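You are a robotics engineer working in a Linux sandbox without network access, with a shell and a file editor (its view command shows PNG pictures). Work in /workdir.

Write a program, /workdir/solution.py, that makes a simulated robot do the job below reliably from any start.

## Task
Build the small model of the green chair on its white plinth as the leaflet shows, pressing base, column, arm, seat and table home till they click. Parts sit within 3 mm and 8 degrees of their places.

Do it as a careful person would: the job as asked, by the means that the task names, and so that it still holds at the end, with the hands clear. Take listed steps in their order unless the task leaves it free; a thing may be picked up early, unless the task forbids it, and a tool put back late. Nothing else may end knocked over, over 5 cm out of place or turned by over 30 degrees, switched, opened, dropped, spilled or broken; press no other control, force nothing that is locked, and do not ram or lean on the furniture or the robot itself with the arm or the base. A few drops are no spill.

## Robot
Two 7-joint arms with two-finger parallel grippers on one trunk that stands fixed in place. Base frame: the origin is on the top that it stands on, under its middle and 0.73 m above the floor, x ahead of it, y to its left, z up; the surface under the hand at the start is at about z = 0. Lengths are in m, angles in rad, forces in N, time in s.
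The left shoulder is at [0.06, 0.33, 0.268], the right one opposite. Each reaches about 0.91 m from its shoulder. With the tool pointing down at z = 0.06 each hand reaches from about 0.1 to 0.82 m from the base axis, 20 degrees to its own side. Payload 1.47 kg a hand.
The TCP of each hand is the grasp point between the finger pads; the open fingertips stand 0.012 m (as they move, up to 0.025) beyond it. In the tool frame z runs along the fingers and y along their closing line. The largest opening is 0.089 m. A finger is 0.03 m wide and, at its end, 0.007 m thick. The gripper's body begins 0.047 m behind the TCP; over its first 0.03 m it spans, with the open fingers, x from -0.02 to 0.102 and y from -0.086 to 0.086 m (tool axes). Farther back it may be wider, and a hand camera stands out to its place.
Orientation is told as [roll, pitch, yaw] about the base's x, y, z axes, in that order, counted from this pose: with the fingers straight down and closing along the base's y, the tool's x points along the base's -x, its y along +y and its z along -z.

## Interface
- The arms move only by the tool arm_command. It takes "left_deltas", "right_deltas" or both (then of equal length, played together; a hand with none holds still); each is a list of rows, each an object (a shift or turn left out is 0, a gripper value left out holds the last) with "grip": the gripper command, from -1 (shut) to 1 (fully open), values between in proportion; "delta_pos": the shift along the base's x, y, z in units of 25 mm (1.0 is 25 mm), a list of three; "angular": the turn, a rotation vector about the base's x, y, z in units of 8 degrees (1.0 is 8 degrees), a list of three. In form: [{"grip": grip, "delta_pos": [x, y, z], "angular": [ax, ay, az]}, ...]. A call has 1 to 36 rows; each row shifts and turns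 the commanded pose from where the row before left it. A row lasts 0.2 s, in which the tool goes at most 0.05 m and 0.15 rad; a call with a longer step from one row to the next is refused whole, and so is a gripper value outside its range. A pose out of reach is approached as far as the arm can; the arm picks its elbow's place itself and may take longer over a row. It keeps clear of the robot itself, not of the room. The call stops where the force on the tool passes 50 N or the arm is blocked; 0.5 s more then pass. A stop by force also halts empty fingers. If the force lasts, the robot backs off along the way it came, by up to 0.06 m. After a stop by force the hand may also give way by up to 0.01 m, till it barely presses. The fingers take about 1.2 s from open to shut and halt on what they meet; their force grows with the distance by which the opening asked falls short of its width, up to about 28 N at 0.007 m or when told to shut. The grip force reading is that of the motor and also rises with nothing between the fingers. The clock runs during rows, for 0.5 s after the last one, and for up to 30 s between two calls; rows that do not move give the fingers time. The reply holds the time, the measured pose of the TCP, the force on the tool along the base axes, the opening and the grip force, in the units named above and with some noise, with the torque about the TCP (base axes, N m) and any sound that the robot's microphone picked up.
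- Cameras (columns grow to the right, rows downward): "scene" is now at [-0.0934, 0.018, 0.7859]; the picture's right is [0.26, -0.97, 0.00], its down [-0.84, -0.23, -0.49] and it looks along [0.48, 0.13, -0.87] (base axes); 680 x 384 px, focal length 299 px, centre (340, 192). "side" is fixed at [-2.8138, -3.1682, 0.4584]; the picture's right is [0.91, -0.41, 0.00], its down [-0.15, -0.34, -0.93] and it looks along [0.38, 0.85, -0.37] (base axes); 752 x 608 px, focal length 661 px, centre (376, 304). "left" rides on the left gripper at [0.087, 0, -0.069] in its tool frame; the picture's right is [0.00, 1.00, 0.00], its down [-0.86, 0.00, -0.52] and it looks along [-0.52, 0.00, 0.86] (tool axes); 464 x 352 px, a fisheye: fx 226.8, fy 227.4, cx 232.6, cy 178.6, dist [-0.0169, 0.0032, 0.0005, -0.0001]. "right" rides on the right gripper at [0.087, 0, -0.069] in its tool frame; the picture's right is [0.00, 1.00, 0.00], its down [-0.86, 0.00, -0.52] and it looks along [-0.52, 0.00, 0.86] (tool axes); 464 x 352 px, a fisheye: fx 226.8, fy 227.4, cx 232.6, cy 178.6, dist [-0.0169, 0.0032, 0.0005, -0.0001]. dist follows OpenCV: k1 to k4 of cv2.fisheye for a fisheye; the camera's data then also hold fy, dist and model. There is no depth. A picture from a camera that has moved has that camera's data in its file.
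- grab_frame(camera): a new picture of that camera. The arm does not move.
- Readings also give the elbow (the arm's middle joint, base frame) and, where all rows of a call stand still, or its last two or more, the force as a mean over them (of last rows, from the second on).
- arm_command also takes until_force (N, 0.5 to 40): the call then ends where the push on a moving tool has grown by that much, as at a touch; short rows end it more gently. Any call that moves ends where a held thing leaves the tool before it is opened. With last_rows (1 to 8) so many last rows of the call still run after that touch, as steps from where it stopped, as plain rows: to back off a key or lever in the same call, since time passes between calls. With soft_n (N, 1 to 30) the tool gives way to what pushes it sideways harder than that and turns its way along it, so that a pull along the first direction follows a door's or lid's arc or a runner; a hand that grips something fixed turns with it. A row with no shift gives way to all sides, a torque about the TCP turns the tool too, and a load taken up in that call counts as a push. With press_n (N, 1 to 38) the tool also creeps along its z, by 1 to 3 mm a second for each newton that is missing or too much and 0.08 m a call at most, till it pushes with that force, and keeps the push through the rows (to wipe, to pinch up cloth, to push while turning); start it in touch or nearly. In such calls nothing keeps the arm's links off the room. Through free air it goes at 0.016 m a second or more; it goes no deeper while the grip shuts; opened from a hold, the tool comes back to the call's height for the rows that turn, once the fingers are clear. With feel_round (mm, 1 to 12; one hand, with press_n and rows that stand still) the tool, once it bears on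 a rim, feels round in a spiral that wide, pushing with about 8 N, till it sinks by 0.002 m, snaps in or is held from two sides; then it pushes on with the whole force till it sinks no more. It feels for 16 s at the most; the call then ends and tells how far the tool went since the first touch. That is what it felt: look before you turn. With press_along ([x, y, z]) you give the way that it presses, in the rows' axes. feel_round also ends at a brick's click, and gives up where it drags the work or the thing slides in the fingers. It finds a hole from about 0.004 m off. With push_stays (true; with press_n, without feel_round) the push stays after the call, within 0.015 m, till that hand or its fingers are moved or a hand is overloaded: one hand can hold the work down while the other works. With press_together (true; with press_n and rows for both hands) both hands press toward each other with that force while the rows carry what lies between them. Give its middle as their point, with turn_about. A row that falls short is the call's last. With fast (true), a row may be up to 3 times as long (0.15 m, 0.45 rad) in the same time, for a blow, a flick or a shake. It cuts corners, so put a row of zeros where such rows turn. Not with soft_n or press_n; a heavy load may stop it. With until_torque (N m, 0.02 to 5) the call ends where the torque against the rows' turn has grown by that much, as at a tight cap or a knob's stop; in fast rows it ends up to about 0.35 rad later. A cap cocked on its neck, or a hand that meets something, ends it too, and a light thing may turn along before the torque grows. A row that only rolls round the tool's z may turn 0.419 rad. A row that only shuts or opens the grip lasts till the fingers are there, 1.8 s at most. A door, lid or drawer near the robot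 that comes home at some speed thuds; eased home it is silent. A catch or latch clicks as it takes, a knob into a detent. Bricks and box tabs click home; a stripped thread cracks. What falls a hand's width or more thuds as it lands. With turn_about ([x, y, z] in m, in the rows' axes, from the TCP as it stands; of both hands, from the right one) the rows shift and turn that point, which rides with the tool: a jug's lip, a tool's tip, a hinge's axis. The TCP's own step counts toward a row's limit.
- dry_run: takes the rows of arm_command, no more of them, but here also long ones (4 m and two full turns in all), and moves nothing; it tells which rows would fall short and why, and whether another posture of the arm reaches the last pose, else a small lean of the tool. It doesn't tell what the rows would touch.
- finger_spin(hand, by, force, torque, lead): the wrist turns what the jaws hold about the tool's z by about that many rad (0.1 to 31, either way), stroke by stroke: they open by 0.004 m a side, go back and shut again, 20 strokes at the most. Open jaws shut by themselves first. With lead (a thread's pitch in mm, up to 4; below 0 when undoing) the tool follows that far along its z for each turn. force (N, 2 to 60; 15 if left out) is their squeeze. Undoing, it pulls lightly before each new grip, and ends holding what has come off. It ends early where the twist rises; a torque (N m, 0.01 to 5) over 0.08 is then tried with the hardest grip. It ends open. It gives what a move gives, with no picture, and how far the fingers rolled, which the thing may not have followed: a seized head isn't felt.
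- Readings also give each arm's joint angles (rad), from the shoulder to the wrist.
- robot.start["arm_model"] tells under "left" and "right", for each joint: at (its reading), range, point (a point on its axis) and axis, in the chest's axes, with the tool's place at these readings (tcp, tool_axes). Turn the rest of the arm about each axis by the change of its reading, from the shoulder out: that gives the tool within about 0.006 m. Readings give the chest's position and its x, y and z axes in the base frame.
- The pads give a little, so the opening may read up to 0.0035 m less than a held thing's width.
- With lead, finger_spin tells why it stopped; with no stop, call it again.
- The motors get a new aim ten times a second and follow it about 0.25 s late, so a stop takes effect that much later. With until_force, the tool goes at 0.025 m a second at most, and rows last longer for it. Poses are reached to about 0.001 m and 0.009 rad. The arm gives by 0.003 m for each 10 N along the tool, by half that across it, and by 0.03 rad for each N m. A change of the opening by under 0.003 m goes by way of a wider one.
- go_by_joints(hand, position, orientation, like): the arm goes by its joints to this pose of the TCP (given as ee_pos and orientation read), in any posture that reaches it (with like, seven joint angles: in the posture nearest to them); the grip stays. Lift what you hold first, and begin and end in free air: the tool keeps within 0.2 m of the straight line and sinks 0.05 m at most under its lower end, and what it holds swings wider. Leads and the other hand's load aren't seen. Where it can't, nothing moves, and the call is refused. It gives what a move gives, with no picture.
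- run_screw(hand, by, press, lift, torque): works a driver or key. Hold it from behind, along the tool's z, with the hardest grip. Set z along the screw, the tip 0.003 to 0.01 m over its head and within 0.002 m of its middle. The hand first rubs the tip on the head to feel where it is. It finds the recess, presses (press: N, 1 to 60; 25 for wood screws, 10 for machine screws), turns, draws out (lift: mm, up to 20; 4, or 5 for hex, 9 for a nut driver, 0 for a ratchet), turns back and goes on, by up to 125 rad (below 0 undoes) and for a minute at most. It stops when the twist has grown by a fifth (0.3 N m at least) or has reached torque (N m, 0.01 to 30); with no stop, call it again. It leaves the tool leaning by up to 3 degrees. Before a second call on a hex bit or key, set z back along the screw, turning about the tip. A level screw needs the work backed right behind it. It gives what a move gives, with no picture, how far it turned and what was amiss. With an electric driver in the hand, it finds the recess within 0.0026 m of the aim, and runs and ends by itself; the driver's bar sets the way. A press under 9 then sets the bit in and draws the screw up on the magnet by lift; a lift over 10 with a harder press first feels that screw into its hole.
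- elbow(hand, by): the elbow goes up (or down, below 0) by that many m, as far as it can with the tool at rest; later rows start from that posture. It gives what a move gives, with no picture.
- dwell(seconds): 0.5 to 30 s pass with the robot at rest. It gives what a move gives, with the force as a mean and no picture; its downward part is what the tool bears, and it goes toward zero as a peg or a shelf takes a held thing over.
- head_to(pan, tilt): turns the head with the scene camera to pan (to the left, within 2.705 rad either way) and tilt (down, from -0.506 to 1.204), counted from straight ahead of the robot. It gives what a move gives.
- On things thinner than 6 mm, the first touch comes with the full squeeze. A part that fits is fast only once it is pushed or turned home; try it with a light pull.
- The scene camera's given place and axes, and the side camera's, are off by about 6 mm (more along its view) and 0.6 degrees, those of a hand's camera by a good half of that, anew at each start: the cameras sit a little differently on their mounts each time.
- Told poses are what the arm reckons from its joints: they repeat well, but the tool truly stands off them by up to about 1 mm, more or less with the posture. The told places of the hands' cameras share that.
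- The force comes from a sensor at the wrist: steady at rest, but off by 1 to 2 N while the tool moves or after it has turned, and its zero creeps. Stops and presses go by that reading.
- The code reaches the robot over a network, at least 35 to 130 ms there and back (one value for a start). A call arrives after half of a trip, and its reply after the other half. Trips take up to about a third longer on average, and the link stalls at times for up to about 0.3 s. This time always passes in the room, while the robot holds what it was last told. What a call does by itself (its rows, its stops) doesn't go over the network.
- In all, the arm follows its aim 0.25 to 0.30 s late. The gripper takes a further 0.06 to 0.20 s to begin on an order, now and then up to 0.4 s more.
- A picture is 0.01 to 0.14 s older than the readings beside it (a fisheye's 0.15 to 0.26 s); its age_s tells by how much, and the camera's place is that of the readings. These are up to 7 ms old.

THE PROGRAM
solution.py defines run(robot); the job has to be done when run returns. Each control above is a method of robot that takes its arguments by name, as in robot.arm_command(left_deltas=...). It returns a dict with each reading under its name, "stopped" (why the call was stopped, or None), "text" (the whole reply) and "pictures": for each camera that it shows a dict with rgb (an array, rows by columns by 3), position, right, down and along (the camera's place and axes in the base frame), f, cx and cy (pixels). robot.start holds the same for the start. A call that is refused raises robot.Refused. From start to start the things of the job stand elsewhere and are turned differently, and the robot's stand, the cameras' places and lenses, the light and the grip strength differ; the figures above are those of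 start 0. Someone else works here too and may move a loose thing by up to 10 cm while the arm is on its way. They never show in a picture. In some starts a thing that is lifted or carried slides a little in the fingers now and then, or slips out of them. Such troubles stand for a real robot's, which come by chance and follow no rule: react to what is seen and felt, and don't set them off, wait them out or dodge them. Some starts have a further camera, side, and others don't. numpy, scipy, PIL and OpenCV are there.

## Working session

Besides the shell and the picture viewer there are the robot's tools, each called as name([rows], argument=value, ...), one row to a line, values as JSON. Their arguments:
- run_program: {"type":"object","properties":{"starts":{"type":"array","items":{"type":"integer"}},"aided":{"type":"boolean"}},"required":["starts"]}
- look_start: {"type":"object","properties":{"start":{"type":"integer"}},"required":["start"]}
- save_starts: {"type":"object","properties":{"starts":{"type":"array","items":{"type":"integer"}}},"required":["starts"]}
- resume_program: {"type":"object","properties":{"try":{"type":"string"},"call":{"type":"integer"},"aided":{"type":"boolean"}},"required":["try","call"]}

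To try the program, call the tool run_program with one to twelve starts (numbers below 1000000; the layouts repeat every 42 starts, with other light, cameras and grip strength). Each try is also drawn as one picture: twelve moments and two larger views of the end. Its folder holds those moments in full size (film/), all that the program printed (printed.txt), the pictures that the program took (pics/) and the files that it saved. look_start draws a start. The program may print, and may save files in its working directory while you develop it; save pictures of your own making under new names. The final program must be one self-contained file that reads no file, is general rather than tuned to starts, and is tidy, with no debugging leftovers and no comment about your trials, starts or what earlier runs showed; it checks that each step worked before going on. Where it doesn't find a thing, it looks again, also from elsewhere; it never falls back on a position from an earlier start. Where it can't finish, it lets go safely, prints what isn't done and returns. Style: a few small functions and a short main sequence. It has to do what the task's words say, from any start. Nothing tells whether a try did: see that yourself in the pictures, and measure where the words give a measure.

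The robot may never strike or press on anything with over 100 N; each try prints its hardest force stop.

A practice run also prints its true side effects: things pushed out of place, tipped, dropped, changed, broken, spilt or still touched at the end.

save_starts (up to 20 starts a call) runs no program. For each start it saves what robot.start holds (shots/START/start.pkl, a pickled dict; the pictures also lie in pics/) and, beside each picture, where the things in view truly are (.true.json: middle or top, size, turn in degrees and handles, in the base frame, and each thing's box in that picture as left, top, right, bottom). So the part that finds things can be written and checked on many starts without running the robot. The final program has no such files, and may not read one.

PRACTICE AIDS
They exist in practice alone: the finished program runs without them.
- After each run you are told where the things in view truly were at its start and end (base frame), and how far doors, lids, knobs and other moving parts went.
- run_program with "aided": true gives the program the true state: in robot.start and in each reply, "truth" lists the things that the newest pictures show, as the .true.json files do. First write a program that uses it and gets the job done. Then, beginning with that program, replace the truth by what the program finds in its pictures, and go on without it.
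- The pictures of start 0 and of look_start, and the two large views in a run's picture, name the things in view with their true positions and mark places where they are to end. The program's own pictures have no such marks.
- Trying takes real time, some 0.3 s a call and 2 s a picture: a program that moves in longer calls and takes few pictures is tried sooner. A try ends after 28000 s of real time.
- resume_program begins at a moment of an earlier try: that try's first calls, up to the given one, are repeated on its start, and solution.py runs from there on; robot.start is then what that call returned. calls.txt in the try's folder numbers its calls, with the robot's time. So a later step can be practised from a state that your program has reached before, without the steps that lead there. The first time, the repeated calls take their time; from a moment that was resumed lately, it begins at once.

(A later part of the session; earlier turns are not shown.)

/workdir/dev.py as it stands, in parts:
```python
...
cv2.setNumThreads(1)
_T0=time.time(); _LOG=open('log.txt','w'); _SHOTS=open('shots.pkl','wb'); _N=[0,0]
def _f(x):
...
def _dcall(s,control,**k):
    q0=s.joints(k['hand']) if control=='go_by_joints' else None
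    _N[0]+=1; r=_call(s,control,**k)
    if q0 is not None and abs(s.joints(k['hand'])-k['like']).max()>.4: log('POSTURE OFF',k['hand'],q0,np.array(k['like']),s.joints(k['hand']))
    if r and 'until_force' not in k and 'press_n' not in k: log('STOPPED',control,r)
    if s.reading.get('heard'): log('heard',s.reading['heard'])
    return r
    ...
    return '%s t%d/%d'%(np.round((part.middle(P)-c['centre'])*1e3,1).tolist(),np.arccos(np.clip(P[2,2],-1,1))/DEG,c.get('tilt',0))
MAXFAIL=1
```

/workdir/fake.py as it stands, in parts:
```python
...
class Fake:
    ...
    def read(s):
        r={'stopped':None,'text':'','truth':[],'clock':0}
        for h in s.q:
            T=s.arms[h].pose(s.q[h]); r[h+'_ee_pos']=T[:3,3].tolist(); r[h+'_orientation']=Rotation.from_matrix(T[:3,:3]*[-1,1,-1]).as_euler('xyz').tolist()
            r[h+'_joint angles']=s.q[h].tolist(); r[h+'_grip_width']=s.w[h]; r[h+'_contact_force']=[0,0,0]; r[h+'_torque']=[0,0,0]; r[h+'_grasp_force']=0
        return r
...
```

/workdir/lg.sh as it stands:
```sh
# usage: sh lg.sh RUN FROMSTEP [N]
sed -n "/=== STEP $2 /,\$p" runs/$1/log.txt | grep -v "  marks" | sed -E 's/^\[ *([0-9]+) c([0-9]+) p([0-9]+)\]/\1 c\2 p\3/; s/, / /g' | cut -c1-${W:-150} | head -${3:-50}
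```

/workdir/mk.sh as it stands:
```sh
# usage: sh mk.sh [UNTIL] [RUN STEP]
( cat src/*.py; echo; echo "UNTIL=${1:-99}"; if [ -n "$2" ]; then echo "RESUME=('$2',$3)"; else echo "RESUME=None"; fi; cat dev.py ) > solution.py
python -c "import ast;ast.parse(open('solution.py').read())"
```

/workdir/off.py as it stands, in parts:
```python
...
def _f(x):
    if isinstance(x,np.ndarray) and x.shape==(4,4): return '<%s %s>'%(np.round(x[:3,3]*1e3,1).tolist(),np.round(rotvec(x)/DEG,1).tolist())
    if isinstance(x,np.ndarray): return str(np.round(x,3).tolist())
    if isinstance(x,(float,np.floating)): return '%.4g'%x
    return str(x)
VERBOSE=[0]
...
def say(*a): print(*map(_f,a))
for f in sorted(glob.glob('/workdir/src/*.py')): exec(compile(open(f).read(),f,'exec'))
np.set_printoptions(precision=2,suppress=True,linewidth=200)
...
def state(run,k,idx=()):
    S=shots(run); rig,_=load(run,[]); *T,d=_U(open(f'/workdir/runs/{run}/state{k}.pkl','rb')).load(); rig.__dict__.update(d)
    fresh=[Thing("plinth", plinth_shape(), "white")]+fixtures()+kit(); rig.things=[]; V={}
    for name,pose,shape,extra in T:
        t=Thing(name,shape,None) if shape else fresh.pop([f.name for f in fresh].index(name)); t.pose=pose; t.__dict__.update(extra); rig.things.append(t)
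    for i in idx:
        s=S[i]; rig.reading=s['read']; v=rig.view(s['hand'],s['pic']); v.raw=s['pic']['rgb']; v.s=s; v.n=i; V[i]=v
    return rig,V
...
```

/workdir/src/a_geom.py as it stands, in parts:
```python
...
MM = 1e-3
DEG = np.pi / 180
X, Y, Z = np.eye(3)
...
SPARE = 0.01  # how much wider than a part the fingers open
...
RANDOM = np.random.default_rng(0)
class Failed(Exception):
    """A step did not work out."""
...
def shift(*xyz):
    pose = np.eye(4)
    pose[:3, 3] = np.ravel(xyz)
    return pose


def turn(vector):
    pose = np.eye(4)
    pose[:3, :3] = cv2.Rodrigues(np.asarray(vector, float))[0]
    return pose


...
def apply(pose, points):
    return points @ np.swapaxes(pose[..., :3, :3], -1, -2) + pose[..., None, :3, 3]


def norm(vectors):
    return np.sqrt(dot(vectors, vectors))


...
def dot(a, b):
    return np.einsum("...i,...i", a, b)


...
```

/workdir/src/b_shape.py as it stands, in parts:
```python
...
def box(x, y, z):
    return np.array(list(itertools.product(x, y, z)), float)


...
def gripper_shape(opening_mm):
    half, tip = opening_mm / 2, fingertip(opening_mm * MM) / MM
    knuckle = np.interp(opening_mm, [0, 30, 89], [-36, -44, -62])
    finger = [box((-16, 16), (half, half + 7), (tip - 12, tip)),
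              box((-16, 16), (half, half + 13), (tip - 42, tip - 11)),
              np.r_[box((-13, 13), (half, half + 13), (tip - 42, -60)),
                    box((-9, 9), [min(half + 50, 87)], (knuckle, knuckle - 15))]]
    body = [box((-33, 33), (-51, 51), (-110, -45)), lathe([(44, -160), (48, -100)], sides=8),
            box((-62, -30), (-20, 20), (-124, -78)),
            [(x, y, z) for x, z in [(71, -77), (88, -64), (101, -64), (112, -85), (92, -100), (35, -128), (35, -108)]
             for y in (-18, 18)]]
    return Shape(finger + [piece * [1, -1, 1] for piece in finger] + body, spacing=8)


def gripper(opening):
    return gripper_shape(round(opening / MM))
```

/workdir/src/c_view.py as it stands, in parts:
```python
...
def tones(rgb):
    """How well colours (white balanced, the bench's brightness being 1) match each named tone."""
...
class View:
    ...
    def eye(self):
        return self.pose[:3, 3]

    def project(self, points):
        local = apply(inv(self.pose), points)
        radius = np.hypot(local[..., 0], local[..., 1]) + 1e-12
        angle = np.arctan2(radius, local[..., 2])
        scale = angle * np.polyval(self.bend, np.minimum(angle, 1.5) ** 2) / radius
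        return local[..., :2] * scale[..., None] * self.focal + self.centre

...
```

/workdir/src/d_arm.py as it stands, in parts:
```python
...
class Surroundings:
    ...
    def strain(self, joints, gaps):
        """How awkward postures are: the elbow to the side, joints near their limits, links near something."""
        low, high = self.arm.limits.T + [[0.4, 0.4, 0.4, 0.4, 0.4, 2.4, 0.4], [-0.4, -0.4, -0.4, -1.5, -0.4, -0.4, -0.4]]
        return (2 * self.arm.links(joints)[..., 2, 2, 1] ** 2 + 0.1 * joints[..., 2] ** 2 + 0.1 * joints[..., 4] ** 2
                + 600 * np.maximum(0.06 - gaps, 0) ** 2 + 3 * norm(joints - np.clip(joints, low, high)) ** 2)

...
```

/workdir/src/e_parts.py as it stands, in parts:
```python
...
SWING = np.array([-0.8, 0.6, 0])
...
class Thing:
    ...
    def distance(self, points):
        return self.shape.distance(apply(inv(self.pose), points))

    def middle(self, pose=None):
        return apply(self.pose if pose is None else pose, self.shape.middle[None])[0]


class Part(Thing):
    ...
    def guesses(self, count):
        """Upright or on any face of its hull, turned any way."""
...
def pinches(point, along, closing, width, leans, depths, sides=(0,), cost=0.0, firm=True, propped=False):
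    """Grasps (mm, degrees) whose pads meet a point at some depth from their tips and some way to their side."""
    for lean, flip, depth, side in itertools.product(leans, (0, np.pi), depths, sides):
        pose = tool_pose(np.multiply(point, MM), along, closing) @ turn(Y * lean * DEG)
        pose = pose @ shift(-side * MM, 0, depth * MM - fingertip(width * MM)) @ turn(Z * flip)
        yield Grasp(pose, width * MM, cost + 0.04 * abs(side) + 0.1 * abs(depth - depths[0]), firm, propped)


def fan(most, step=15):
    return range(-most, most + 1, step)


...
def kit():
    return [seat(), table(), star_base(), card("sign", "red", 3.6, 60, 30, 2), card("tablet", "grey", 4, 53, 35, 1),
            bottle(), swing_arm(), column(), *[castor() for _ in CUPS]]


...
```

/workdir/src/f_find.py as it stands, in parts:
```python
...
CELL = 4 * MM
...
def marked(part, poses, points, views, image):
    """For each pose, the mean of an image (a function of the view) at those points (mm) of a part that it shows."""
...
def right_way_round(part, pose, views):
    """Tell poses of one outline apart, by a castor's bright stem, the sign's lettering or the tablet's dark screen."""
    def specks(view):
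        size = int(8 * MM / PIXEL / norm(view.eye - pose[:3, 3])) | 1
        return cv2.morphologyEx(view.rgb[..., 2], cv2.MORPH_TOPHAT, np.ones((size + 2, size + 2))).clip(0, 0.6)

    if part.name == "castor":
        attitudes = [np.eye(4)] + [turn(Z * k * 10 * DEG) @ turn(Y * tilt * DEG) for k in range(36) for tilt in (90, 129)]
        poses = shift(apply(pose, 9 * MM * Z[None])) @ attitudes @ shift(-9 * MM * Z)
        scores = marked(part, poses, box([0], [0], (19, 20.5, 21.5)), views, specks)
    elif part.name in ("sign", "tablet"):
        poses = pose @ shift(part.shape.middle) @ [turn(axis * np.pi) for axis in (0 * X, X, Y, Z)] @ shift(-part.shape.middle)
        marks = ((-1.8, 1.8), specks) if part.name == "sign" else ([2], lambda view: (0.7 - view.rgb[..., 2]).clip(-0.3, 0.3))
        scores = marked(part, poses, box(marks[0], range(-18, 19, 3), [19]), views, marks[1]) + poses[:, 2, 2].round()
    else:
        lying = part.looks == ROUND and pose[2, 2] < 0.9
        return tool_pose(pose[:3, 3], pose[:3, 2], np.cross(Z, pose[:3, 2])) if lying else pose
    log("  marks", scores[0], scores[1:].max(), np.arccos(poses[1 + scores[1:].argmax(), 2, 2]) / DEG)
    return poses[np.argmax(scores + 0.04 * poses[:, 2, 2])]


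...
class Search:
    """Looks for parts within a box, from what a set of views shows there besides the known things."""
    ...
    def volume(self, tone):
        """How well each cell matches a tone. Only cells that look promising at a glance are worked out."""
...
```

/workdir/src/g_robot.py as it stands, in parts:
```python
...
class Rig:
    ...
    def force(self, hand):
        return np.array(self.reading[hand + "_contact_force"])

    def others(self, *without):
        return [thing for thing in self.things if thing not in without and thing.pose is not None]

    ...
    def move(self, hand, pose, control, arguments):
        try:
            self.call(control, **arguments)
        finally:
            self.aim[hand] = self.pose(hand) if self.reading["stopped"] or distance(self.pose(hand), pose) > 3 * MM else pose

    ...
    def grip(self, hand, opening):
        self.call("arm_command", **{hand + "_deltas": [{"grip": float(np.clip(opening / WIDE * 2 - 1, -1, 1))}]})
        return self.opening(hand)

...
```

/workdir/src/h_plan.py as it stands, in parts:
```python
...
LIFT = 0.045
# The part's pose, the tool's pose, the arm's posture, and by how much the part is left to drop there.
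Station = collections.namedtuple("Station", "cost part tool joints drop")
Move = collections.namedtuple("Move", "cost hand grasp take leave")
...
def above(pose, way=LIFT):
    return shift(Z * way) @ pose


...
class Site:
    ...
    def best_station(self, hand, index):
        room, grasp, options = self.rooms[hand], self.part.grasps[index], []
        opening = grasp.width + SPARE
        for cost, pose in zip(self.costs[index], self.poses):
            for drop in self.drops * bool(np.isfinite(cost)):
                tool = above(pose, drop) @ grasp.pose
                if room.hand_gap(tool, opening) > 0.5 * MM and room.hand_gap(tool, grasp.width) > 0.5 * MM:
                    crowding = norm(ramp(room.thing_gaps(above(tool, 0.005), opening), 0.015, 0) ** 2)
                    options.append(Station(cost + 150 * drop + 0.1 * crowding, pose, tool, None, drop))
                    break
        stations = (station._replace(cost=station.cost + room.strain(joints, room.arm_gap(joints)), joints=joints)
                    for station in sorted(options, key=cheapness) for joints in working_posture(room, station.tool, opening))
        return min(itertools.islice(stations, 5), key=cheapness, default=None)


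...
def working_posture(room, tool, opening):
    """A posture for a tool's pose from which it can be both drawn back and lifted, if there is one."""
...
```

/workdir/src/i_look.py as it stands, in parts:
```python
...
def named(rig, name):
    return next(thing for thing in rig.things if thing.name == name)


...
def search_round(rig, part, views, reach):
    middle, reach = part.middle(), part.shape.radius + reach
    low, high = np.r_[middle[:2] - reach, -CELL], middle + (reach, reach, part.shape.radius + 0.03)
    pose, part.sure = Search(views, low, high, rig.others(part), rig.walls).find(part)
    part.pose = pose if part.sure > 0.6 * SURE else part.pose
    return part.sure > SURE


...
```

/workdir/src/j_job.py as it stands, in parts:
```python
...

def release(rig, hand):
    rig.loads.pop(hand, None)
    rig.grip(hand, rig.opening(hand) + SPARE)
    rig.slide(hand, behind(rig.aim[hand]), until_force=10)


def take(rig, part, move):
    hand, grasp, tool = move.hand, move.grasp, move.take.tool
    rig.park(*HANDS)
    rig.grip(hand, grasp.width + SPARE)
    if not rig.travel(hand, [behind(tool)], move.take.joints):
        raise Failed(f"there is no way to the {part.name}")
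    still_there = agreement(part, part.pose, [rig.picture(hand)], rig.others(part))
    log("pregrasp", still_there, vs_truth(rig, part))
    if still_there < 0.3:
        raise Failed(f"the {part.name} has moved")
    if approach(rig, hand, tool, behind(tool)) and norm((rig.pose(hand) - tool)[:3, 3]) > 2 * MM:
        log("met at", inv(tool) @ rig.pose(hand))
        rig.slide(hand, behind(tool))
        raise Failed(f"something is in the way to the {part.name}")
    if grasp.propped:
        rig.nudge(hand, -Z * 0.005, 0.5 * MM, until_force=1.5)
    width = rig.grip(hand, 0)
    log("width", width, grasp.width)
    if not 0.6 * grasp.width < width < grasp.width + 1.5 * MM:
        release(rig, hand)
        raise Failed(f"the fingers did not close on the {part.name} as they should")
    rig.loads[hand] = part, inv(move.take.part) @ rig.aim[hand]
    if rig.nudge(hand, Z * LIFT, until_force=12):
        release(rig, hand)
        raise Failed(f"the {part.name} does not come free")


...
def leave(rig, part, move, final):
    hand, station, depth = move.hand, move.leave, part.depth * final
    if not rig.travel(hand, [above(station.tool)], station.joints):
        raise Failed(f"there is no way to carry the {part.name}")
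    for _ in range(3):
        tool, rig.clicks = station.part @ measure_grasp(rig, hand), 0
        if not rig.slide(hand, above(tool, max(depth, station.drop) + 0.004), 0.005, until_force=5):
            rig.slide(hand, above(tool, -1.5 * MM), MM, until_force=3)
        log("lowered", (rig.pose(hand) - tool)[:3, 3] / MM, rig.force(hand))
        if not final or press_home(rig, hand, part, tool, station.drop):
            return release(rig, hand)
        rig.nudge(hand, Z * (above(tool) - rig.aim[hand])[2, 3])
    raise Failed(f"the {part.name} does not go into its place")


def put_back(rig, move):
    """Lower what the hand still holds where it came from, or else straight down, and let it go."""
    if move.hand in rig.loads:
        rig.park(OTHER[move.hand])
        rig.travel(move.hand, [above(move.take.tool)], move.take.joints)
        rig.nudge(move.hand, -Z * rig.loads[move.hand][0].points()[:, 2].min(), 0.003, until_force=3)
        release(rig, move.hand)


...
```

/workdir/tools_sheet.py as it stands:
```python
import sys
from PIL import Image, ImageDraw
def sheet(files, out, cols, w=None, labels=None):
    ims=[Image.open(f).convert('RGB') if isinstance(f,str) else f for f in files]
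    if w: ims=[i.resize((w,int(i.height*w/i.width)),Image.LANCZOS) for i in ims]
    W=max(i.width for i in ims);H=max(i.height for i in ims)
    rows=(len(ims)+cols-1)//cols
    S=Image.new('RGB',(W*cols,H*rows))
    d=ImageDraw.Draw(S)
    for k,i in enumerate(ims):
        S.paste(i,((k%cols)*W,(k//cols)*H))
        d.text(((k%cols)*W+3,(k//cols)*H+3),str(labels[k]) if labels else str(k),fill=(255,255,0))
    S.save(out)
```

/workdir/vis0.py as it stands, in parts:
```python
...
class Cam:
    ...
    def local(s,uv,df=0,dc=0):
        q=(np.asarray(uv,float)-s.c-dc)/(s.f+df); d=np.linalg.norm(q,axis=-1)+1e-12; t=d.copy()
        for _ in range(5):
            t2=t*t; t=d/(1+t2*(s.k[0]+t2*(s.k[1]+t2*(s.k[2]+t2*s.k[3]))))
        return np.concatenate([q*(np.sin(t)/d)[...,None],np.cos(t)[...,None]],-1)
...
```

View /workdir/tmp/a.png

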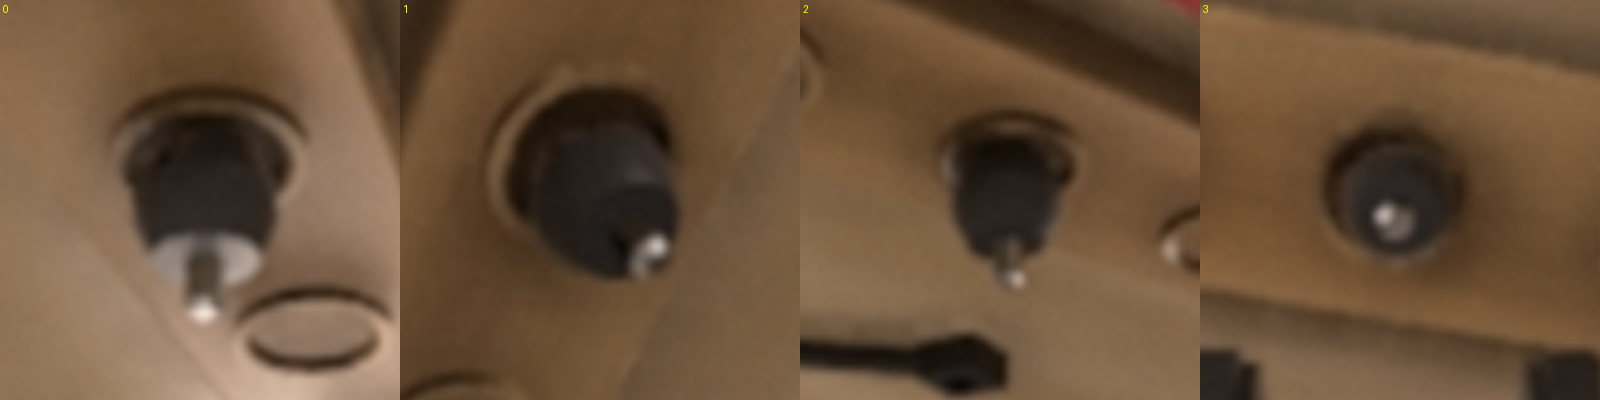

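```bash
cd /workdir && cat > ed.py <<'E'
import sys
def ed(f,*pairs):
    f=f if '.' in f else [x for x in __import__('glob').glob('/workdir/src/'+f+'*.py')][0]
    s=open(f).read()
    for a,b in zip(pairs[::2],pairs[1::2]):
        if s.count(a)!=1: print('!! MATCHES',s.count(a),f,a[:70]); continue
        s=s.replace(a,b)
    open(f,'w').write(s)
E
python - <<'E'
from ed import ed
ed('d',"[-0.4, -0.4, -0.4, -1.5, -0.4","[-0.4, -0.4, -0.4, -0.75, -0.4")
ed('b','''    finger = [box((-16, 16), (half, half + 7), (tip - 12, tip)),
              box((-16, 16), (half, half + 13), (tip - 42, tip - 11)),
''','''    finger = [np.r_[box((-16, 16), (half, half + 7), [tip]), box((-16, 16), (half, half + 13), (tip - 42, tip - 12))],
''')
ed('f','''        attitudes = [np.eye(4)] + [turn(Z * k * 10 * DEG) @ turn(Y * tilt * DEG) for k in range(36) for tilt in (90, 129)]
        poses = shift(apply(pose, 9 * MM * Z[None])) @ attitudes @ shift(-9 * MM * Z)
        scores = marked(part, poses, box([0], [0], (19, 20.5, 21.5)), views, specks)
''','''        attitudes = [np.eye(4)] + [turn(Z * k * 10 * DEG) @ turn(Y * tilt * DEG) for k in range(36) for tilt in (16, 90, 129)]
        poses = shift(apply(pose, 9 * MM * Z[None])) @ attitudes @ shift(-9 * MM * Z)
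        scores = marked(part, poses, box([0], [0], (20, 21.5)), views, lambda view: cv2.dilate(specks(view), None) ** 0.5)
''')
ed('h','''"cost part tool joints drop")''','''"cost part tool joints opening drop")''',
'''        opening = grasp.width + SPARE
        for cost, pose in zip(self.costs[index], self.poses):
            for drop in self.drops * bool(np.isfinite(cost)):
                tool = above(pose, drop) @ grasp.pose
''','''        for cost, pose in zip(self.costs[index], self.poses):
            for drop, tight in itertools.product(self.drops * bool(np.isfinite(cost)), (0, SPARE / 2)):
                tool, opening = above(pose, drop) @ grasp.pose, grasp.width + SPARE - tight
''',"Station(cost + 150 * drop + 0.1 * crowding, pose, tool, None, drop)","Station(cost + 150 * (drop + tight) + 0.1 * crowding, pose, tool, None, opening, drop)",
"working_posture(room, station.tool, opening))","working_posture(room, station.tool, station.opening))",
"the arm's posture, and by","the arm's posture, how far the fingers open, and by")
ed('j','''def release(rig, hand):
    rig.loads.pop(hand, None)
    rig.grip(hand, rig.opening(hand) + SPARE)
''','''def release(rig, hand, station):
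    rig.loads.pop(hand, None)
    rig.grip(hand, max(station.opening, rig.opening(hand) + SPARE / 2))
''','''    rig.grip(hand, grasp.width + SPARE)
''','''    rig.grip(hand, move.take.opening)
''',"norm((rig.pose(hand) - tool)[:3, 3]) > 2 * MM","distance(rig.pose(hand), tool) > 3 * MM",
'''        release(rig, hand)
        raise Failed(f"the fingers''','''        release(rig, hand, move.take)
        raise Failed(f"the fingers''','''        release(rig, hand)
        raise Failed(f"the {part.name} does not come''','''        release(rig, hand, move.take)
        raise Failed(f"the {part.name} does not come''',"return release(rig, hand)","return release(rig, hand, station)","release(rig, move.hand)","release(rig, move.hand, move.take)")
ed('dev.py',"MAXFAIL=1","MAXFAIL=2","    if s.reading.get('heard')","""    h=k.get('hand') or ('left' if 'left_deltas' in k else 'right'); print(_N[0],control,h,_f(s.pose(h)),_f(s.force(h)),'w%.1f'%(s.opening(h)*1e3),{x:y for x,y in k.items() if x in('until_force','press_n','feel_round')},r or '',file=_CALLS,flush=True)
    if s.reading.get('heard')""","_N=[0,0]","_N=[0,0]; _CALLS=open('moves.txt','w')")
E
cat > tmp/t1.py <<'E'
import sys; sys.path.insert(0,'/workdir')
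from off import *
VERBOSE[0]=1
for k,idx in [(1,[0,1,2]),(2,[8,9,10]),(3,[18,19,20]),(4,[26,27,28]),(4,[30,31,32]),(5,[47,48,49]),(5,[51,52,53])]:
    rig,V=state('035_start0',k,idx); V=list(V.values())
    c=max([t for t in rig.things if t.name=='castor' and not t.built],key=lambda t:-sum(norm(v.project(t.middle()[None])-v.centre) for v in V))
    search_round(rig,c,V,.02); say(c.pose)
E
python tmp/t1.py; grep -n "=== STEP" runs/035_start0/log.txt
```

```text
castor 0.6654 0.8415 <[163.1, -56.5, 0.7] [-4.3, -1.6, -1.1]> 0.6562 0.8367 <[163.4, -56.8, 0.8] [-6.5, -2.9, 17.0]>
  marks 0.6566 0.5965 16
<[162.6, -55.7, 0.0] [-0.0, -0.0, -0.0]>
castor 0.6301 0.8606 <[180.4, 325.5, 0.7] [9.3, -16.7, -11.7]> 0.6226 0.8571 <[180.7, 324.8, 0.8] [26.4, -2.8, -146.2]>
  marks 0.5728 0.5046 16
<[177.8, 324.3, 0.0] [0.0, -0.0, -0.1]>
castor 0.5426 0.7801 <[157.2, 252.2, 0.4] [-2.9, 2.4, 42.2]> 0.5489 0.7644 <[156.9, 252.4, 0.5] [-2.2, 3.4, -0.9]>
  marks 0.7201 0.6012 16
<[157.2, 252.9, 0.0] [-0.0, -0.0, -0.0]>
castor 0.6096 0.7797 <[280.6, 223.7, 0.2] [-11.5, 4.8, 137.4]> 0.613 0.7328 <[279.4, 224.9, 0.3] [0.9, 0.4, -0.4]>
  marks 0.7746 0.6399 16
<[279.6, 224.8, 0.0] [-0.0, -0.0, 0.0]>
castor 0.6571 0.6491 <[240.7, 105.9, 11.9] [6.5, -5.1, -8.8]> 0.6418 0.609 <[240.3, 107.1, 12.0] [6.9, 19.9, -165.7]>
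  marks 0.5166 0.7148 16
<[241.1, 107.0, 12.6] [16.7, 9.7, -119.1]>
castor 0.6303 0.7796 <[279.7, 224.5, 0.5] [-0.9, -2.9, 49.7]> 0.6303 0.7647 <[279.7, 223.9, 0.6] [-4.1, -3.0, 1.0]>
  marks 0.7746 0.6085 16
<[279.2, 224.5, 0.0] [-0.0, -0.0, -0.0]>
castor 0.5651 0.6727 <[278.6, 224.4, 0.4] [-1.3, 3.7, 9.1]> 0.5646 0.5985 <[286.9, 227.5, 10.5] [-94.4, -77.6, 96.3]>
  marks 0.6886 0.5355 16
<[279.1, 224.8, 0.0] [-0.0, 0.0, 0.1]>
1:[ 143 c0 p0] === STEP 1 castor cpu 2.304
14:[ 224 c48 p8] === STEP 2 castor cpu 7.115
28:[ 294 c100 p18] === STEP 3 castor cpu 16.2
40:[ 354 c142 p26] === STEP 4 castor cpu 23.9
68:[ 529 c256 p47] === STEP 5 castor cpu 59.84
```

```bash
cd /workdir && python - <<'E'
from ed import ed
ed('f','''lambda view: cv2.dilate(specks(view), None) ** 0.5)
''','''lambda view: cv2.dilate(specks(view), None) ** 0.5)
        poses[poses[:, 2, 2] > 0.9] = poses[0]
''')
E
sh mk.sh 99 035_start0 5
```

```text
(no output)
```

resume_program(try="035_start0", call=384, aided=true)

```text
start 0: the program ran to its end; ended at 1280 s after 341 calls; force stops 0; side effects: none; picture: runs/036_start0/film.png
truly, at the start (base frame, m): model castor middle [0.177, 0.325, 0.011], turned -102.0 degrees; model castor middle [0.279, 0.225, 0.011], turned 33.0 degrees; model castor middle [0.163, -0.056, 0.011], turned -21.0 degrees; model castor middle [0.239, 0.105, 0.024], turned 111.0 degrees; model castor middle [0.157, 0.253, 0.011], turned -165.0 degrees; model tablet middle [0.276, -0.086, 0.03], turned -90.0 degrees; model bottle middle [0.224, 0.179, 0.035], turned -9.0 degrees; model sign middle [0.228, -0.086, 0.027], turned -90.0 degrees; model star base middle [0.439, -0.164, 0.022], turned -93.0 degrees; model column middle [0.34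, 0.443, 0.051], turned -91.0 degrees; model swing arm middle [0.128, 0.104, 0.043], turned -117.0 degrees; model seat middle [0.445, 0.361, 0.077], turned -91.0 degrees; model table middle [0.272, -0.216, 0.027], turned -90.0 degrees; leaflet middle [0.635, 0.104, 0.133], turned -90.0 degrees; model parts board middle [0.377, 0.372, 0.014], turned -91.0 degrees; castor strip middle [0.239, 0.104, 0.007], turned -90.0 degrees
truly, at the end (base frame, m): model castor middle [0.345, 0.057, 0.027], turned 48.0 degrees; model tablet middle [0.276, -0.086, 0.03], turned -90.0 degrees; model bottle middle [0.224, 0.18, 0.035], turned -10.0 degrees; model sign middle [0.31, 0.104, 0.031], turned 90.0 degrees; model star base middle [0.417, 0.104, 0.054], turned -90.0 degrees; model column middle [0.409, 0.104, 0.089], turned 90.0 degrees; model swing arm middle [0.128, 0.104, 0.043], turned -117.0 degrees; model seat middle [0.445, 0.361, 0.077], turned -91.0 degrees; model table middle [0.272, -0.216, 0.027], turned -90.0 degrees; lamp post middle [0.434, -0.401, 0.097], turned -90.0 degrees
Stopped, as the fingers did not close on the swing arm as they should. Not built in: swing arm, seat, table, tablet, bottle
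```

```bash
cd /workdir && W=200 sh lg.sh 036_start0 5 100
```

```text
199 c0 p0 === STEP 5 castor cpu 1.77
210 c12 p3 castor 0.6148 0.7713 <[280.3 224.9 0.4] [0.7 -5.7 7.4]> 0.6148 0.744 <[272.1 227.6 12.0] [-69.6 105.2 -68.4]>
210 c12 p3 sits? castor [-155.476 197.17 -16.0] 0.2109
212 c12 p3 move castor True 1.118 right take 0.6376 0° leave 0.16 0° 0 <[-8.0 0.0 31.0] [180.0 0.0 0.0]> <[434.9 27.6 16.0] [0.0 -0.0 135.0]>
218 c19 p4 pregrasp 0.8027 [0.4 -0.2 -0.1] t0/0
220 c22 p4 width 0.0169 0.0167
229 c29 p6 in hand 0.6155 0.7164 <[0.7 -0.1 0.4] [-0.0 -3.4 0.0]>
229 c29 p6    vs truth [0.6 0.0 0.6] t3/0 parent [0.255 -0.221 0.294]
232 c31 p6 lowered [-0.012 0.445 4.158] [-0.3 0.2 0.5]
236 c32 p6 pressed 2 {'feel_round': 4} [-1.512 -0.055 1.258] [0.6 1.2 0.6] stopped in row 8 (right hand): it sank and bears again or is held from two sides; the commanded pose is now the measured one
243 c42 p9 check 0.6258 [0.5 0.7 -0.6] t0/0
243 c42 p9 sits? castor [-1.347 1.162 -0.487] 0.9279
243 c42 p9 === STEP 6 star base cpu 6.313
254 c56 p12 star base 0.6518 0.8927 <[454.3 -218.1 -1.0] [-0.1 0.0 137.8]> 0.6518 -0.1899 <[419.7 -171.3 -2.2] [-5.5 -0.5 7.6]>
255 c56 p12 move star base True 0.01522 left take 3.563e-05 0° leave 0.01518 0° 0 <[0.0 0.0 59.5] [18.8 -179.0 -0.0]> <[410.2 103.7 32.0] [0.0 0.0 -144.0]>
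260 c62 p13 pregrasp 0.7446 [-0.1 0.1 -1.0] t0/0
263 c65 p13 width 0.0223 0.0227
275 c76 p16 in hand 0.8289 0.874 <[0.3 0.2 0.3] [0.1 -0.5 0.3]>
275 c76 p16    vs truth [-0.2 -0.6 -1.2] t0/1 parent [-0.106 0.36 -0.257]
278 c78 p16 lowered [0.056 -0.39 7.947] [-0.7 -0.5 -0.1]
286 c79 p16 pressed 3 {'feel_round': 4} [-2.044 -1.99 2.347] [0.1 0.1 0.7] stopped in row 8 (left hand): it sank and bears again or is held from two sides; the commanded pose is now the measured one
288 c80 p16 pressed 5 {} [-1.744 -2.19 1.947] [-1.7 1.4 4.6] None
291 c81 p16 pressed 8 {} [-1.644 -2.29 1.647] [-3.2 2.8 9.1] None
302 c92 p19 in hand 0.8488 0.9035 <[-0.4 -0.2 0.1] [-0.4 0.3 0.3]>
302 c92 p19    vs truth [-0.2 0.5 -0.6] t2/2 parent [0.19 0.35 -0.094]
305 c94 p19 lowered [-0.336 -0.327 7.31] [-0.6 0.3 0.7]
308 c95 p19 heard snap
308 c95 p19 pressed 3 {'feel_round': 4} [-0.836 -0.227 -1.19] [0.3 0.4 0.4] stopped in row 8 (left hand): it sank and bears again or is held from two sides; the commanded pose is now the measured one
319 c107 p22 check 0.8036 [-0.2 -0.4 -1.0] t0/0
319 c107 p22 sits? star base [-1.051 -0.083 -1.018] 0.08557
319 c107 p22 === STEP 7 column cpu 13.68
329 c119 p25 column 0.379 0.6984 <[340.0 442.9 12.0] [-0.0 0.0 -0.0]> 0.229 0.68 <[340.1 442.8 12.2] [-0.2 -0.1 -2.0]>
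330 c119 p25 move column True 0.5608 right take 0.2846 30° leave 0.2762 30° 0 <[9.2 0.0 89.0] [-173.9 -0.0 46.6]> <[409.2 103.6 48.3] [0.0 -0.0 90.0]>
337 c125 p26 pregrasp 0.5145 [0.0 -0.1 0.5] t0/0
340 c128 p26 width 0.0068 0.0072
342 c131 p26 refused right [1.176 1.091 -0.014 0.569 0.243 1.005 2.669] [1.115 0.947 -0.032 0.732 -0.001 1.447 1.042]
343 c133 p26 refused right [1.159 1.052 0.002 0.621 0.176 1.08 2.347] [1.115 0.947 -0.032 0.732 -0.001 1.447 1.042]
344 c135 p26 refused right [1.136 1.037 0.019 0.628 0.11 1.183 2.028] [1.115 0.947 -0.032 0.732 -0.001 1.447 1.042]
354 c145 p28 in hand 0.5568 0.7381 <[2.0 -0.3 0.2] [0.0 -1.9 0.0]>
354 c145 p28    vs truth [0.7 -0.4 -0.1] t1/0 parent [0.604 0.844 0.409]
360 c147 p28 heard snap
360 c147 p28 lowered [0.04 -0.005 0.757] [0.0 -1.3 -1.0]
372 c161 p31 check 0.5989 [0.3 0.0 -0.1] t0/0
372 c161 p31 sits? column [0.104 0.365 1.078] 0.08308
372 c161 p31 === STEP 8 swing arm cpu 18.68
385 c177 p34 swing arm 0.351 0.3023 <[109.3 144.0 -1.3] [13.7 10.2 151.8]> 0.3032 -0.05475 <[65.5 -43.9 162.7] [7.8 -0.8 -68.6]>
393 c181 p35 no route right [0.408 -0.588 0.009 2.967 1.044 1.143 1.604] [2.768 0.76 -0.832 1.546 -0.159 1.541 -0.969]
395 c181 p35 no route right [0.408 -0.588 0.009 2.967 1.044 1.143 1.604] [-0.725 -1.87 0.61 0.877 1.414 2.459 -2.217]
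397 c181 p35 no route right [0.408 -0.588 0.009 2.967 1.044 1.143 1.604] [2.803 0.543 -0.684 1.701 -0.33 1.498 -0.89]
399 c181 p35 no route right [0.408 -0.588 0.009 2.967 1.044 1.143 1.604] [2.86 0.358 -0.557 1.972 -0.617 1.377 -0.087]
401 c181 p35 no route right [0.408 -0.588 0.009 2.967 1.044 1.143 1.604] [2.631 0.887 -0.725 1.246 -0.117 1.811 -1.614]
409 c184 p36 no route right [0.408 -0.588 0.009 2.967 1.044 1.143 1.604] [-0.001 -0.54 1.862 1.704 0.008 1.478 -1.213]
411 c184 p36 no route right [0.408 -0.588 0.009 2.967 1.044 1.143 1.604] [2.125 0.057 0.117 1.973 -0.619 1.409 -0.14]
413 c184 p36 no route right [0.408 -0.588 0.009 2.967 1.044 1.143 1.604] [2.699 0.796 -1.047 1.238 0.141 1.843 -1.859]
415 c184 p36 no route right [0.408 -0.588 0.009 2.967 1.044 1.143 1.604] [2.679 0.843 -0.826 1.297 -0.141 1.629 -0.305]
422 c187 p37 no route right [0.887 -0.356 0.136 2.382 0.433 1.15 2.672] [2.795 0.653 -1.091 1.353 0.105 1.799 -1.92]
424 c187 p37 no route right [0.887 -0.356 0.136 2.382 0.433 1.15 2.672] [2.711 0.72 -0.971 1.132 -0.002 1.721 -0.401]
425 c187 p37 no route right [0.887 -0.356 0.136 2.382 0.433 1.15 2.672] [2.85 0.48 -0.701 1.797 -0.372 1.45 -0.881]
426 c187 p37 no route right [0.887 -0.356 0.136 2.382 0.433 1.15 2.672] [2.668 0.805 -0.698 1.377 -0.174 1.739 -1.597]
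428 c187 p37 no route right [0.887 -0.356 0.136 2.382 0.433 1.15 2.672] [2.611 0.911 -0.788 1.013 -0.022 1.857 -1.004]
429 c187 p37 no route left [0.368 0.204 0.134 2.009 0.309 1.62 0.4] [1.885 -0.182 0.636 2.415 -0.315 1.573 -1.274]
430 c187 p37 no route left [0.368 0.204 0.134 2.009 0.309 1.62 0.4] [-2.529 -0.721 -0.718 2.718 -0.735 1.851 0.524]
438 c190 p38 no route right [0.887 -0.356 0.136 2.382 0.433 1.15 2.672] [2.724 0.884 -0.907 1.499 -0.122 1.513 -0.305]
440 c190 p38 no route right [0.887 -0.356 0.136 2.382 0.433 1.15 2.672] [2.347 0.067 -0.118 1.871 -0.56 1.454 -0.175]
442 c190 p38 no route right [0.887 -0.356 0.136 2.382 0.433 1.15 2.672] [2.866 0.344 -0.814 1.674 -0.248 1.531 -1.004]
443 c190 p38 no route right [0.887 -0.356 0.136 2.382 0.433 1.15 2.672] [2.625 0.088 -0.343 1.953 -0.605 1.424 -0.148]
446 c190 p38 no route right [0.887 -0.356 0.136 2.382 0.433 1.15 2.672] [1.623 -0.057 0.606 1.803 -0.461 1.501 -0.305]
447 c190 p38 no route left [-0.257 -0.852 0.106 2.461 0.314 1.909 1.653] [-2.508 -0.784 -0.762 2.61 -0.577 1.95 -0.864]
449 c190 p38 no route left [-0.257 -0.852 0.106 2.461 0.314 1.909 1.653] [-2.394 -0.664 -0.547 2.371 -0.444 1.97 -0.192]
450 c190 p38 no route left [-0.257 -0.852 0.106 2.461 0.314 1.909 1.653] [-2.34 -0.465 -0.811 2.222 -0.37 1.979 -0.873]
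452 c190 p38 no route left [-0.257 -0.852 0.106 2.461 0.314 1.909 1.653] [-2.382 -0.729 -0.504 2.41 -0.436 1.992 -0.183]
454 c190 p38 no route left [-0.257 -0.852 0.106 2.461 0.314 1.909 1.653] [-2.432 -0.497 -0.693 2.272 -0.359 1.977 -0.899]
456 c190 p38 swing arm 0.4029 0.4269 <[112.1 142.6 -0.5] [-2.3 -4.1 151.6]> 0.386 -0.06462 <[357.3 94.5 114.2] [25.9 -65.5 -147.7]>
470 c199 p41 swing arm 0.3971 0.2767 <[110.5 142.1 -3.4] [-8.9 -1.7 154.8]> 0.3971 -0.1078 <[145.4 206.1 128.1] [54.8 -73.8 -37.1]>
522 c265 p61 seat 0.7947 0.95 <[439.1 361.8 18.0] [-0.2 -0.4 -0.6]>
524 c265 p61 table 0.6393 0.7804 <[325.2 -161.7 19.4] [-0.5 -0.3 -0.1]> 0.6183 0.7802 <[325.2 -161.7 19.4] [-0.5 -0.3 -0.1]>
528 c265 p61 tablet 0.918 0.9545 <[276.2 -86.3 12.0] [0.0 -0.0 0.1]> 0.768 0.7528 <[323.2 214.4 10.4] [72.7 -62.6 65.8]>
529 c265 p61 bottle 0.3669 0.8849 <[224.2 179.9 11.1] [0.4 0.5 -34.7]> 0.3638 0.8841 <[224.2 180.0 10.9] [0.2 1.5 -127.1]>
531 c265 p61 swing arm 0.282 0.9879 <[151.6 60.3 0.2] [-0.5 -2.3 -26.9]> 0.2715 0.3827 <[111.0 143.3 0.9] [-1.8 -9.5 152.7]>
543 c275 p64 swing arm 0.4811 0.9679 <[151.5 59.9 0.6] [-0.6 -2.3 -27.0]> 0.4811 -0.1943 <[92.4 143.7 116.8] [-4.3 5.1 -135.9]>
545 c275 p64 move swing arm False 2.656 right take 1.217 44° leave 0.6091 45° 0 <[-71.3 71.6 62.5] [134.4 67.2 -55.7]> <[516.2 -261.7 0.1] [0.2 -0.8 29.0]>
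550 c281 p65 pregrasp 0.9314 [0.3 0.2 0.4] t2/2
553 c284 p65 width 0.0115 0.0068
554 c286 p65 FAILED the fingers did not close on the swing arm as they should
567 c301 p68 swing arm 0.4856 0.9759 <[151.6 60.0 0.5] [-0.5 -2.3 -26.7]> 0.4457 -0.09313 <[-42.8 12.7 80.0] [-8.1 30.9 -117.7]>
568 c301 p68 move swing arm False 3.223 right take 1.216 44° leave 0.6035 45° 0 <[-71.3 71.6 62.5] [134.4 67.2 -55.7]> <[530.5 -264.5 0.1] [0.2 -0.8 24.1]>
574 c308 p69 pregrasp 0.9261 [0.2 0.1 0.3] t2/2
577 c311 p69 width 0.0115 0.0068
579 c313 p69 FAILED the fingers did not close on the swing arm as they should
590 c326 p72 swing arm 0.427 0.9685 <[151.4 59.9 0.2] [-0.5 -2.2 -26.9]> 0.4219 -0.1088 <[-34.0 54.4 102.2] [-4.9 -13.9 -135.4]>
592 c326 p72 move swing arm False 2.998 right take 1.223 44° leave 0.7073 45° 0 <[-71.3 71.6 62.5] [134.4 67.2 -55.7]> <[618.9 -204.6 0.1] [0.5 -0.7 68.9]>
598 c333 p73 pregrasp 0.856 [0.2 0.0 0.1] t2/2
601 c336 p73 width 0.0115 0.0068
602 c338 p73 FAILED the fingers did not close on the swing arm as they should
605 c341 p73 END cpu 100.2
```

```bash
cd /workdir && python - <<'E'
from ed import ed
ed('f','''    count = int(80 + 3000 * size)
    turns, places = part.guesses(count).as_matrix(), RANDOM.normal(0, 0.1 * size, (count, 3))
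    for blur in (0.15, 0.06, 0):
        blurred = ndimage.gaussian_filter(volume, blur * size / CELL)
        for _ in range(8):
            tries = max(3, count // len(places))
''','''    count, offsets = int(80 + 3000 * size), (np.argwhere(volume > -1) + first - cell) * CELL
    weights = np.maximum(volume.ravel(), 1e-6) ** 2 * (norm(offsets) < 1.2 * size)
    turns, places = part.guesses(20 * count).as_matrix(), RANDOM.choice(offsets, 20 * count, p=weights / weights.sum())
    places -= dot(turns, RANDOM.choice(local[:len(local) // 2] - pivot, (20 * count, 1)))
    for blur in (0.12, 0.06, 0):
        blurred = ndimage.gaussian_filter(volume, blur * size / CELL)
        for _ in range(8):
            tries = max(3, count // len(places)) if len(places) <= count else 1
''',"[:max(16, int(0.85 * len(places)))]","[:int(np.clip(0.85 * len(places), 16, count))]")
ed('d',"(abs(q3) < 1.9)","(np.maximum(abs(q1), abs(q3)) < 1.9)")
ed('e','''if gripper(grasp.width + SPARE).distance''','''if gripper(grasp.width + 2 * MM).distance''',
'''              *pinches(SWING * 100 + Z * 48, -Z, SWING, 6.8, fan(135), (4,), (-9, 0, 9), cost=0.5, firm=False)]
''','''              *pinches(SWING * 100 + Z * 42, -Z, SWING, 6.8, fan(135), (4,), (-9, 0, 9), cost=0.5, firm=False),
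              *pinches(SWING * 100 + Z * 74, -Z, SWING, 11.6, fan(135), (6,), (-9, 0, 9), cost=0.5, firm=False)]
''')
E
cat > tmp/t1.py <<'E'
import sys; sys.path.insert(0,'/workdir')
from off import *
VERBOSE[0]=1
print([(p.name,len(p.grasps),sum(g.firm for g in p.grasps)) for p in kit()[:9]])
for k,idx in [(8,[31,32,33]),(8,[34,35,36,37]),(8,[38,39,40])]*2:
    rig,V=state('036_start0',k,idx); V=list(V.values())
    c=named(rig,'swing arm'); t=time.time()
    search_round(rig,c,V,.02); print(time.time()-t)
E
python tmp/t1.py; cat tfind.py | head -40
```

```text
[('seat', 40, 0), ('table', 89, 1), ('star base', 44, 44), ('sign', 170, 170), ('tablet', 170, 170), ('bottle', 156, 156), ('swing arm', 244, 62), ('column', 76, 76), ('castor', 192, 192)]
swing arm 0.366 0.3023 <[109.3, 144.0, -1.3] [13.7, 10.2, 151.8]> 0.366 0.0333 <[95.6, 22.2, 156.0] [84.5, 28.0, 81.4]>
1.2583837509155273
swing arm 0.4577 0.9825 <[151.2, 60.8, 0.2] [-0.4, -2.4, -27.1]> 0.5406 0.4269 <[112.1, 142.6, -0.5] [-2.3, -4.1, 151.6]>
1.8568992614746094
swing arm 0.3929 0.2738 <[110.4, 142.3, -3.2] [-8.8, -1.3, 155.0]> 0.3929 -0.1818 <[191.5, -91.0, 117.4] [0.2, 1.4, -43.8]>
1.2054126262664795
swing arm 0.4075 0.3023 <[109.3, 144.0, -1.3] [13.7, 10.2, 151.8]> 0.3386 -0.03965 <[94.8, 36.9, 131.9] [75.9, 40.3, 74.1]>
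1.4509460926055908
swing arm 0.4664 0.4269 <[112.1, 142.6, -0.5] [-2.3, -4.1, 151.6]> 0.4535 0.03084 <[65.7, -73.8, 90.9] [37.7, -85.3, -47.4]>
1.7916371822357178
swing arm 0.5574 0.2738 <[110.4, 142.3, -3.2] [-8.8, -1.3, 155.0]> 0.5574 -0.2456 <[200.3, -84.1, 117.2] [6.1, -1.1, -38.1]>
1.1754910945892334
from off import *
from off import _f
def tilt(T): return round(np.arccos(np.clip(T[2,2],-1,1))/DEG)
VERBOSE[0]='-v' in sys.argv
for run in [a for a in sys.argv[1:] if a!='-v'] or SURVEYS:
    rig,V=load(run); y=pin_y(run); TR=truths(V); found=[]; out=[]; t0=time.time()
    W=find_walls(V); out.append(str(((np.r_[find_walls(V[:4])[:,3],W[:,3]]-[0,y,0,y])*1e3).round()))
    low,high=np.array((.04,y-.45,-.004)),np.r_[W[:,3],.104]
    for p in [Thing('plinth',plinth_shape(),'white')]+fixtures()+kit()[:3]+[None]+kit()[3:]:
        t=time.time()
        if p is None:
            C=list(find_clutter(V,low-.12*Y,high-.05,found)); found+=C; S=Search(V,low,high,found,W)
            out.append(str([len(C)]+[(np.r_[c.middle()[:2]-[0,y],np.ptp(c.shape.corners,axis=0)]*1e3).astype(int).tolist() for c in C if c.shape.corners[:,1].max()>y-.42])); log(time.time()-t); continue
        if p.name=='seat': S=Search(V,low,high+Z*.05,found,W)
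        if p.name=='plinth': q,s=find_fixture(p,V[:4],(.1,-.5),W[:,3],[]); out.append('p0 %.2f %s'%(s,((q[:2,3]-[.41,y])*1e3).round()))
        if isinstance(p,Part): p.pose,s=S.find(p); S.exclude(p,.005); S.known.append(p)
        else: p.pose,s=find_fixture(p,V,low,high-X*.03,found)
        if p.name=='plinth': p.pose=fit(p,p.pose,V,reaches=(3,2,2),doubt=(.01,.01,1e-6,1e-6,1e-6,.1)); out.append(_f(shift(-.41,-y,0)@p.pose))
        if p.pose is None: out.append(p.name+' NONE'); continue
        found.append(p)
        c=[t_ for t_ in TR if t_['name'].endswith(p.name)] or [dict(centre=[.404,y,.02] if p.name=='plinth' else p.middle(),tilt=0)]
        c=min(c,key=lambda c:norm(c['centre']-p.middle())); e=(p.middle()-c['centre'])*1e3
        if p.name=='star base': e=np.array([norm((p.pose[:3,3]-c['centre'])[:2])*1e3-7.7,0,e[2]])
        tt=tilt(p.pose) if p.name!='sign' else min(tilt(p.pose),180-tilt(p.pose))
        out.append('%s %.1f%s'%(p.name[:3]+p.name[-1],s,'' if norm(e)<4.5 and abs(tt-c['tilt'])<(20 if p.name=='castor' else 8) else '%s t%d/%d'%(e.round().astype(int).tolist(),tt,c['tilt'])))
        log(time.time()-t)
    pickle.dump((W,found),open(f'tmp/{run}.found','wb'))
    out=[o for o in out[3:] if '[' in o[1:] or not (o[0]=='[' or o[-3]=='1')]; print(run,round(time.time()-t0),' | '.join(out),flush=True)
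```

```bash
cd /workdir && sed -i 's/gripper(grasp.width + 2 \* MM)/gripper(grasp.width + 4 * MM)/' src/e_parts.py && cat > tmp/t1.py <<'E'
import sys; sys.path.insert(0,'/workdir')
from off import *
print([(p.name,len(p.grasps),sum(g.firm for g in p.grasps)) for p in kit()[:9]])
rig,V=state('036_start0',8,[31,32,33,38,39,40]); ims=[];im2=[]
c=named(rig,'swing arm')
S=Search(list(V.values()),np.array([0,0,0.]),np.array([.01,.01,.01]),rig.others(c),rig.walls)
for v,m in zip(V.values(),S.masks):
    ims.append(Image.fromarray(v.raw)); d=tones(v.rgb)['dark']; im2.append(Image.fromarray((np.dstack([d,d*m,d*m+.3*(1-m)])*255).astype(np.uint8)))
sheet(ims[:3]+im2[:3]+ims[3:]+im2[3:],'tmp/a.png',3)
E
python tmp/t1.py
```

```text
[('seat', 58, 10), ('table', 89, 1), ('star base', 44, 44), ('sign', 170, 170), ('tablet', 170, 170), ('bottle', 156, 156), ('swing arm', 254, 68), ('column', 80, 80), ('castor', 192, 192)]
```

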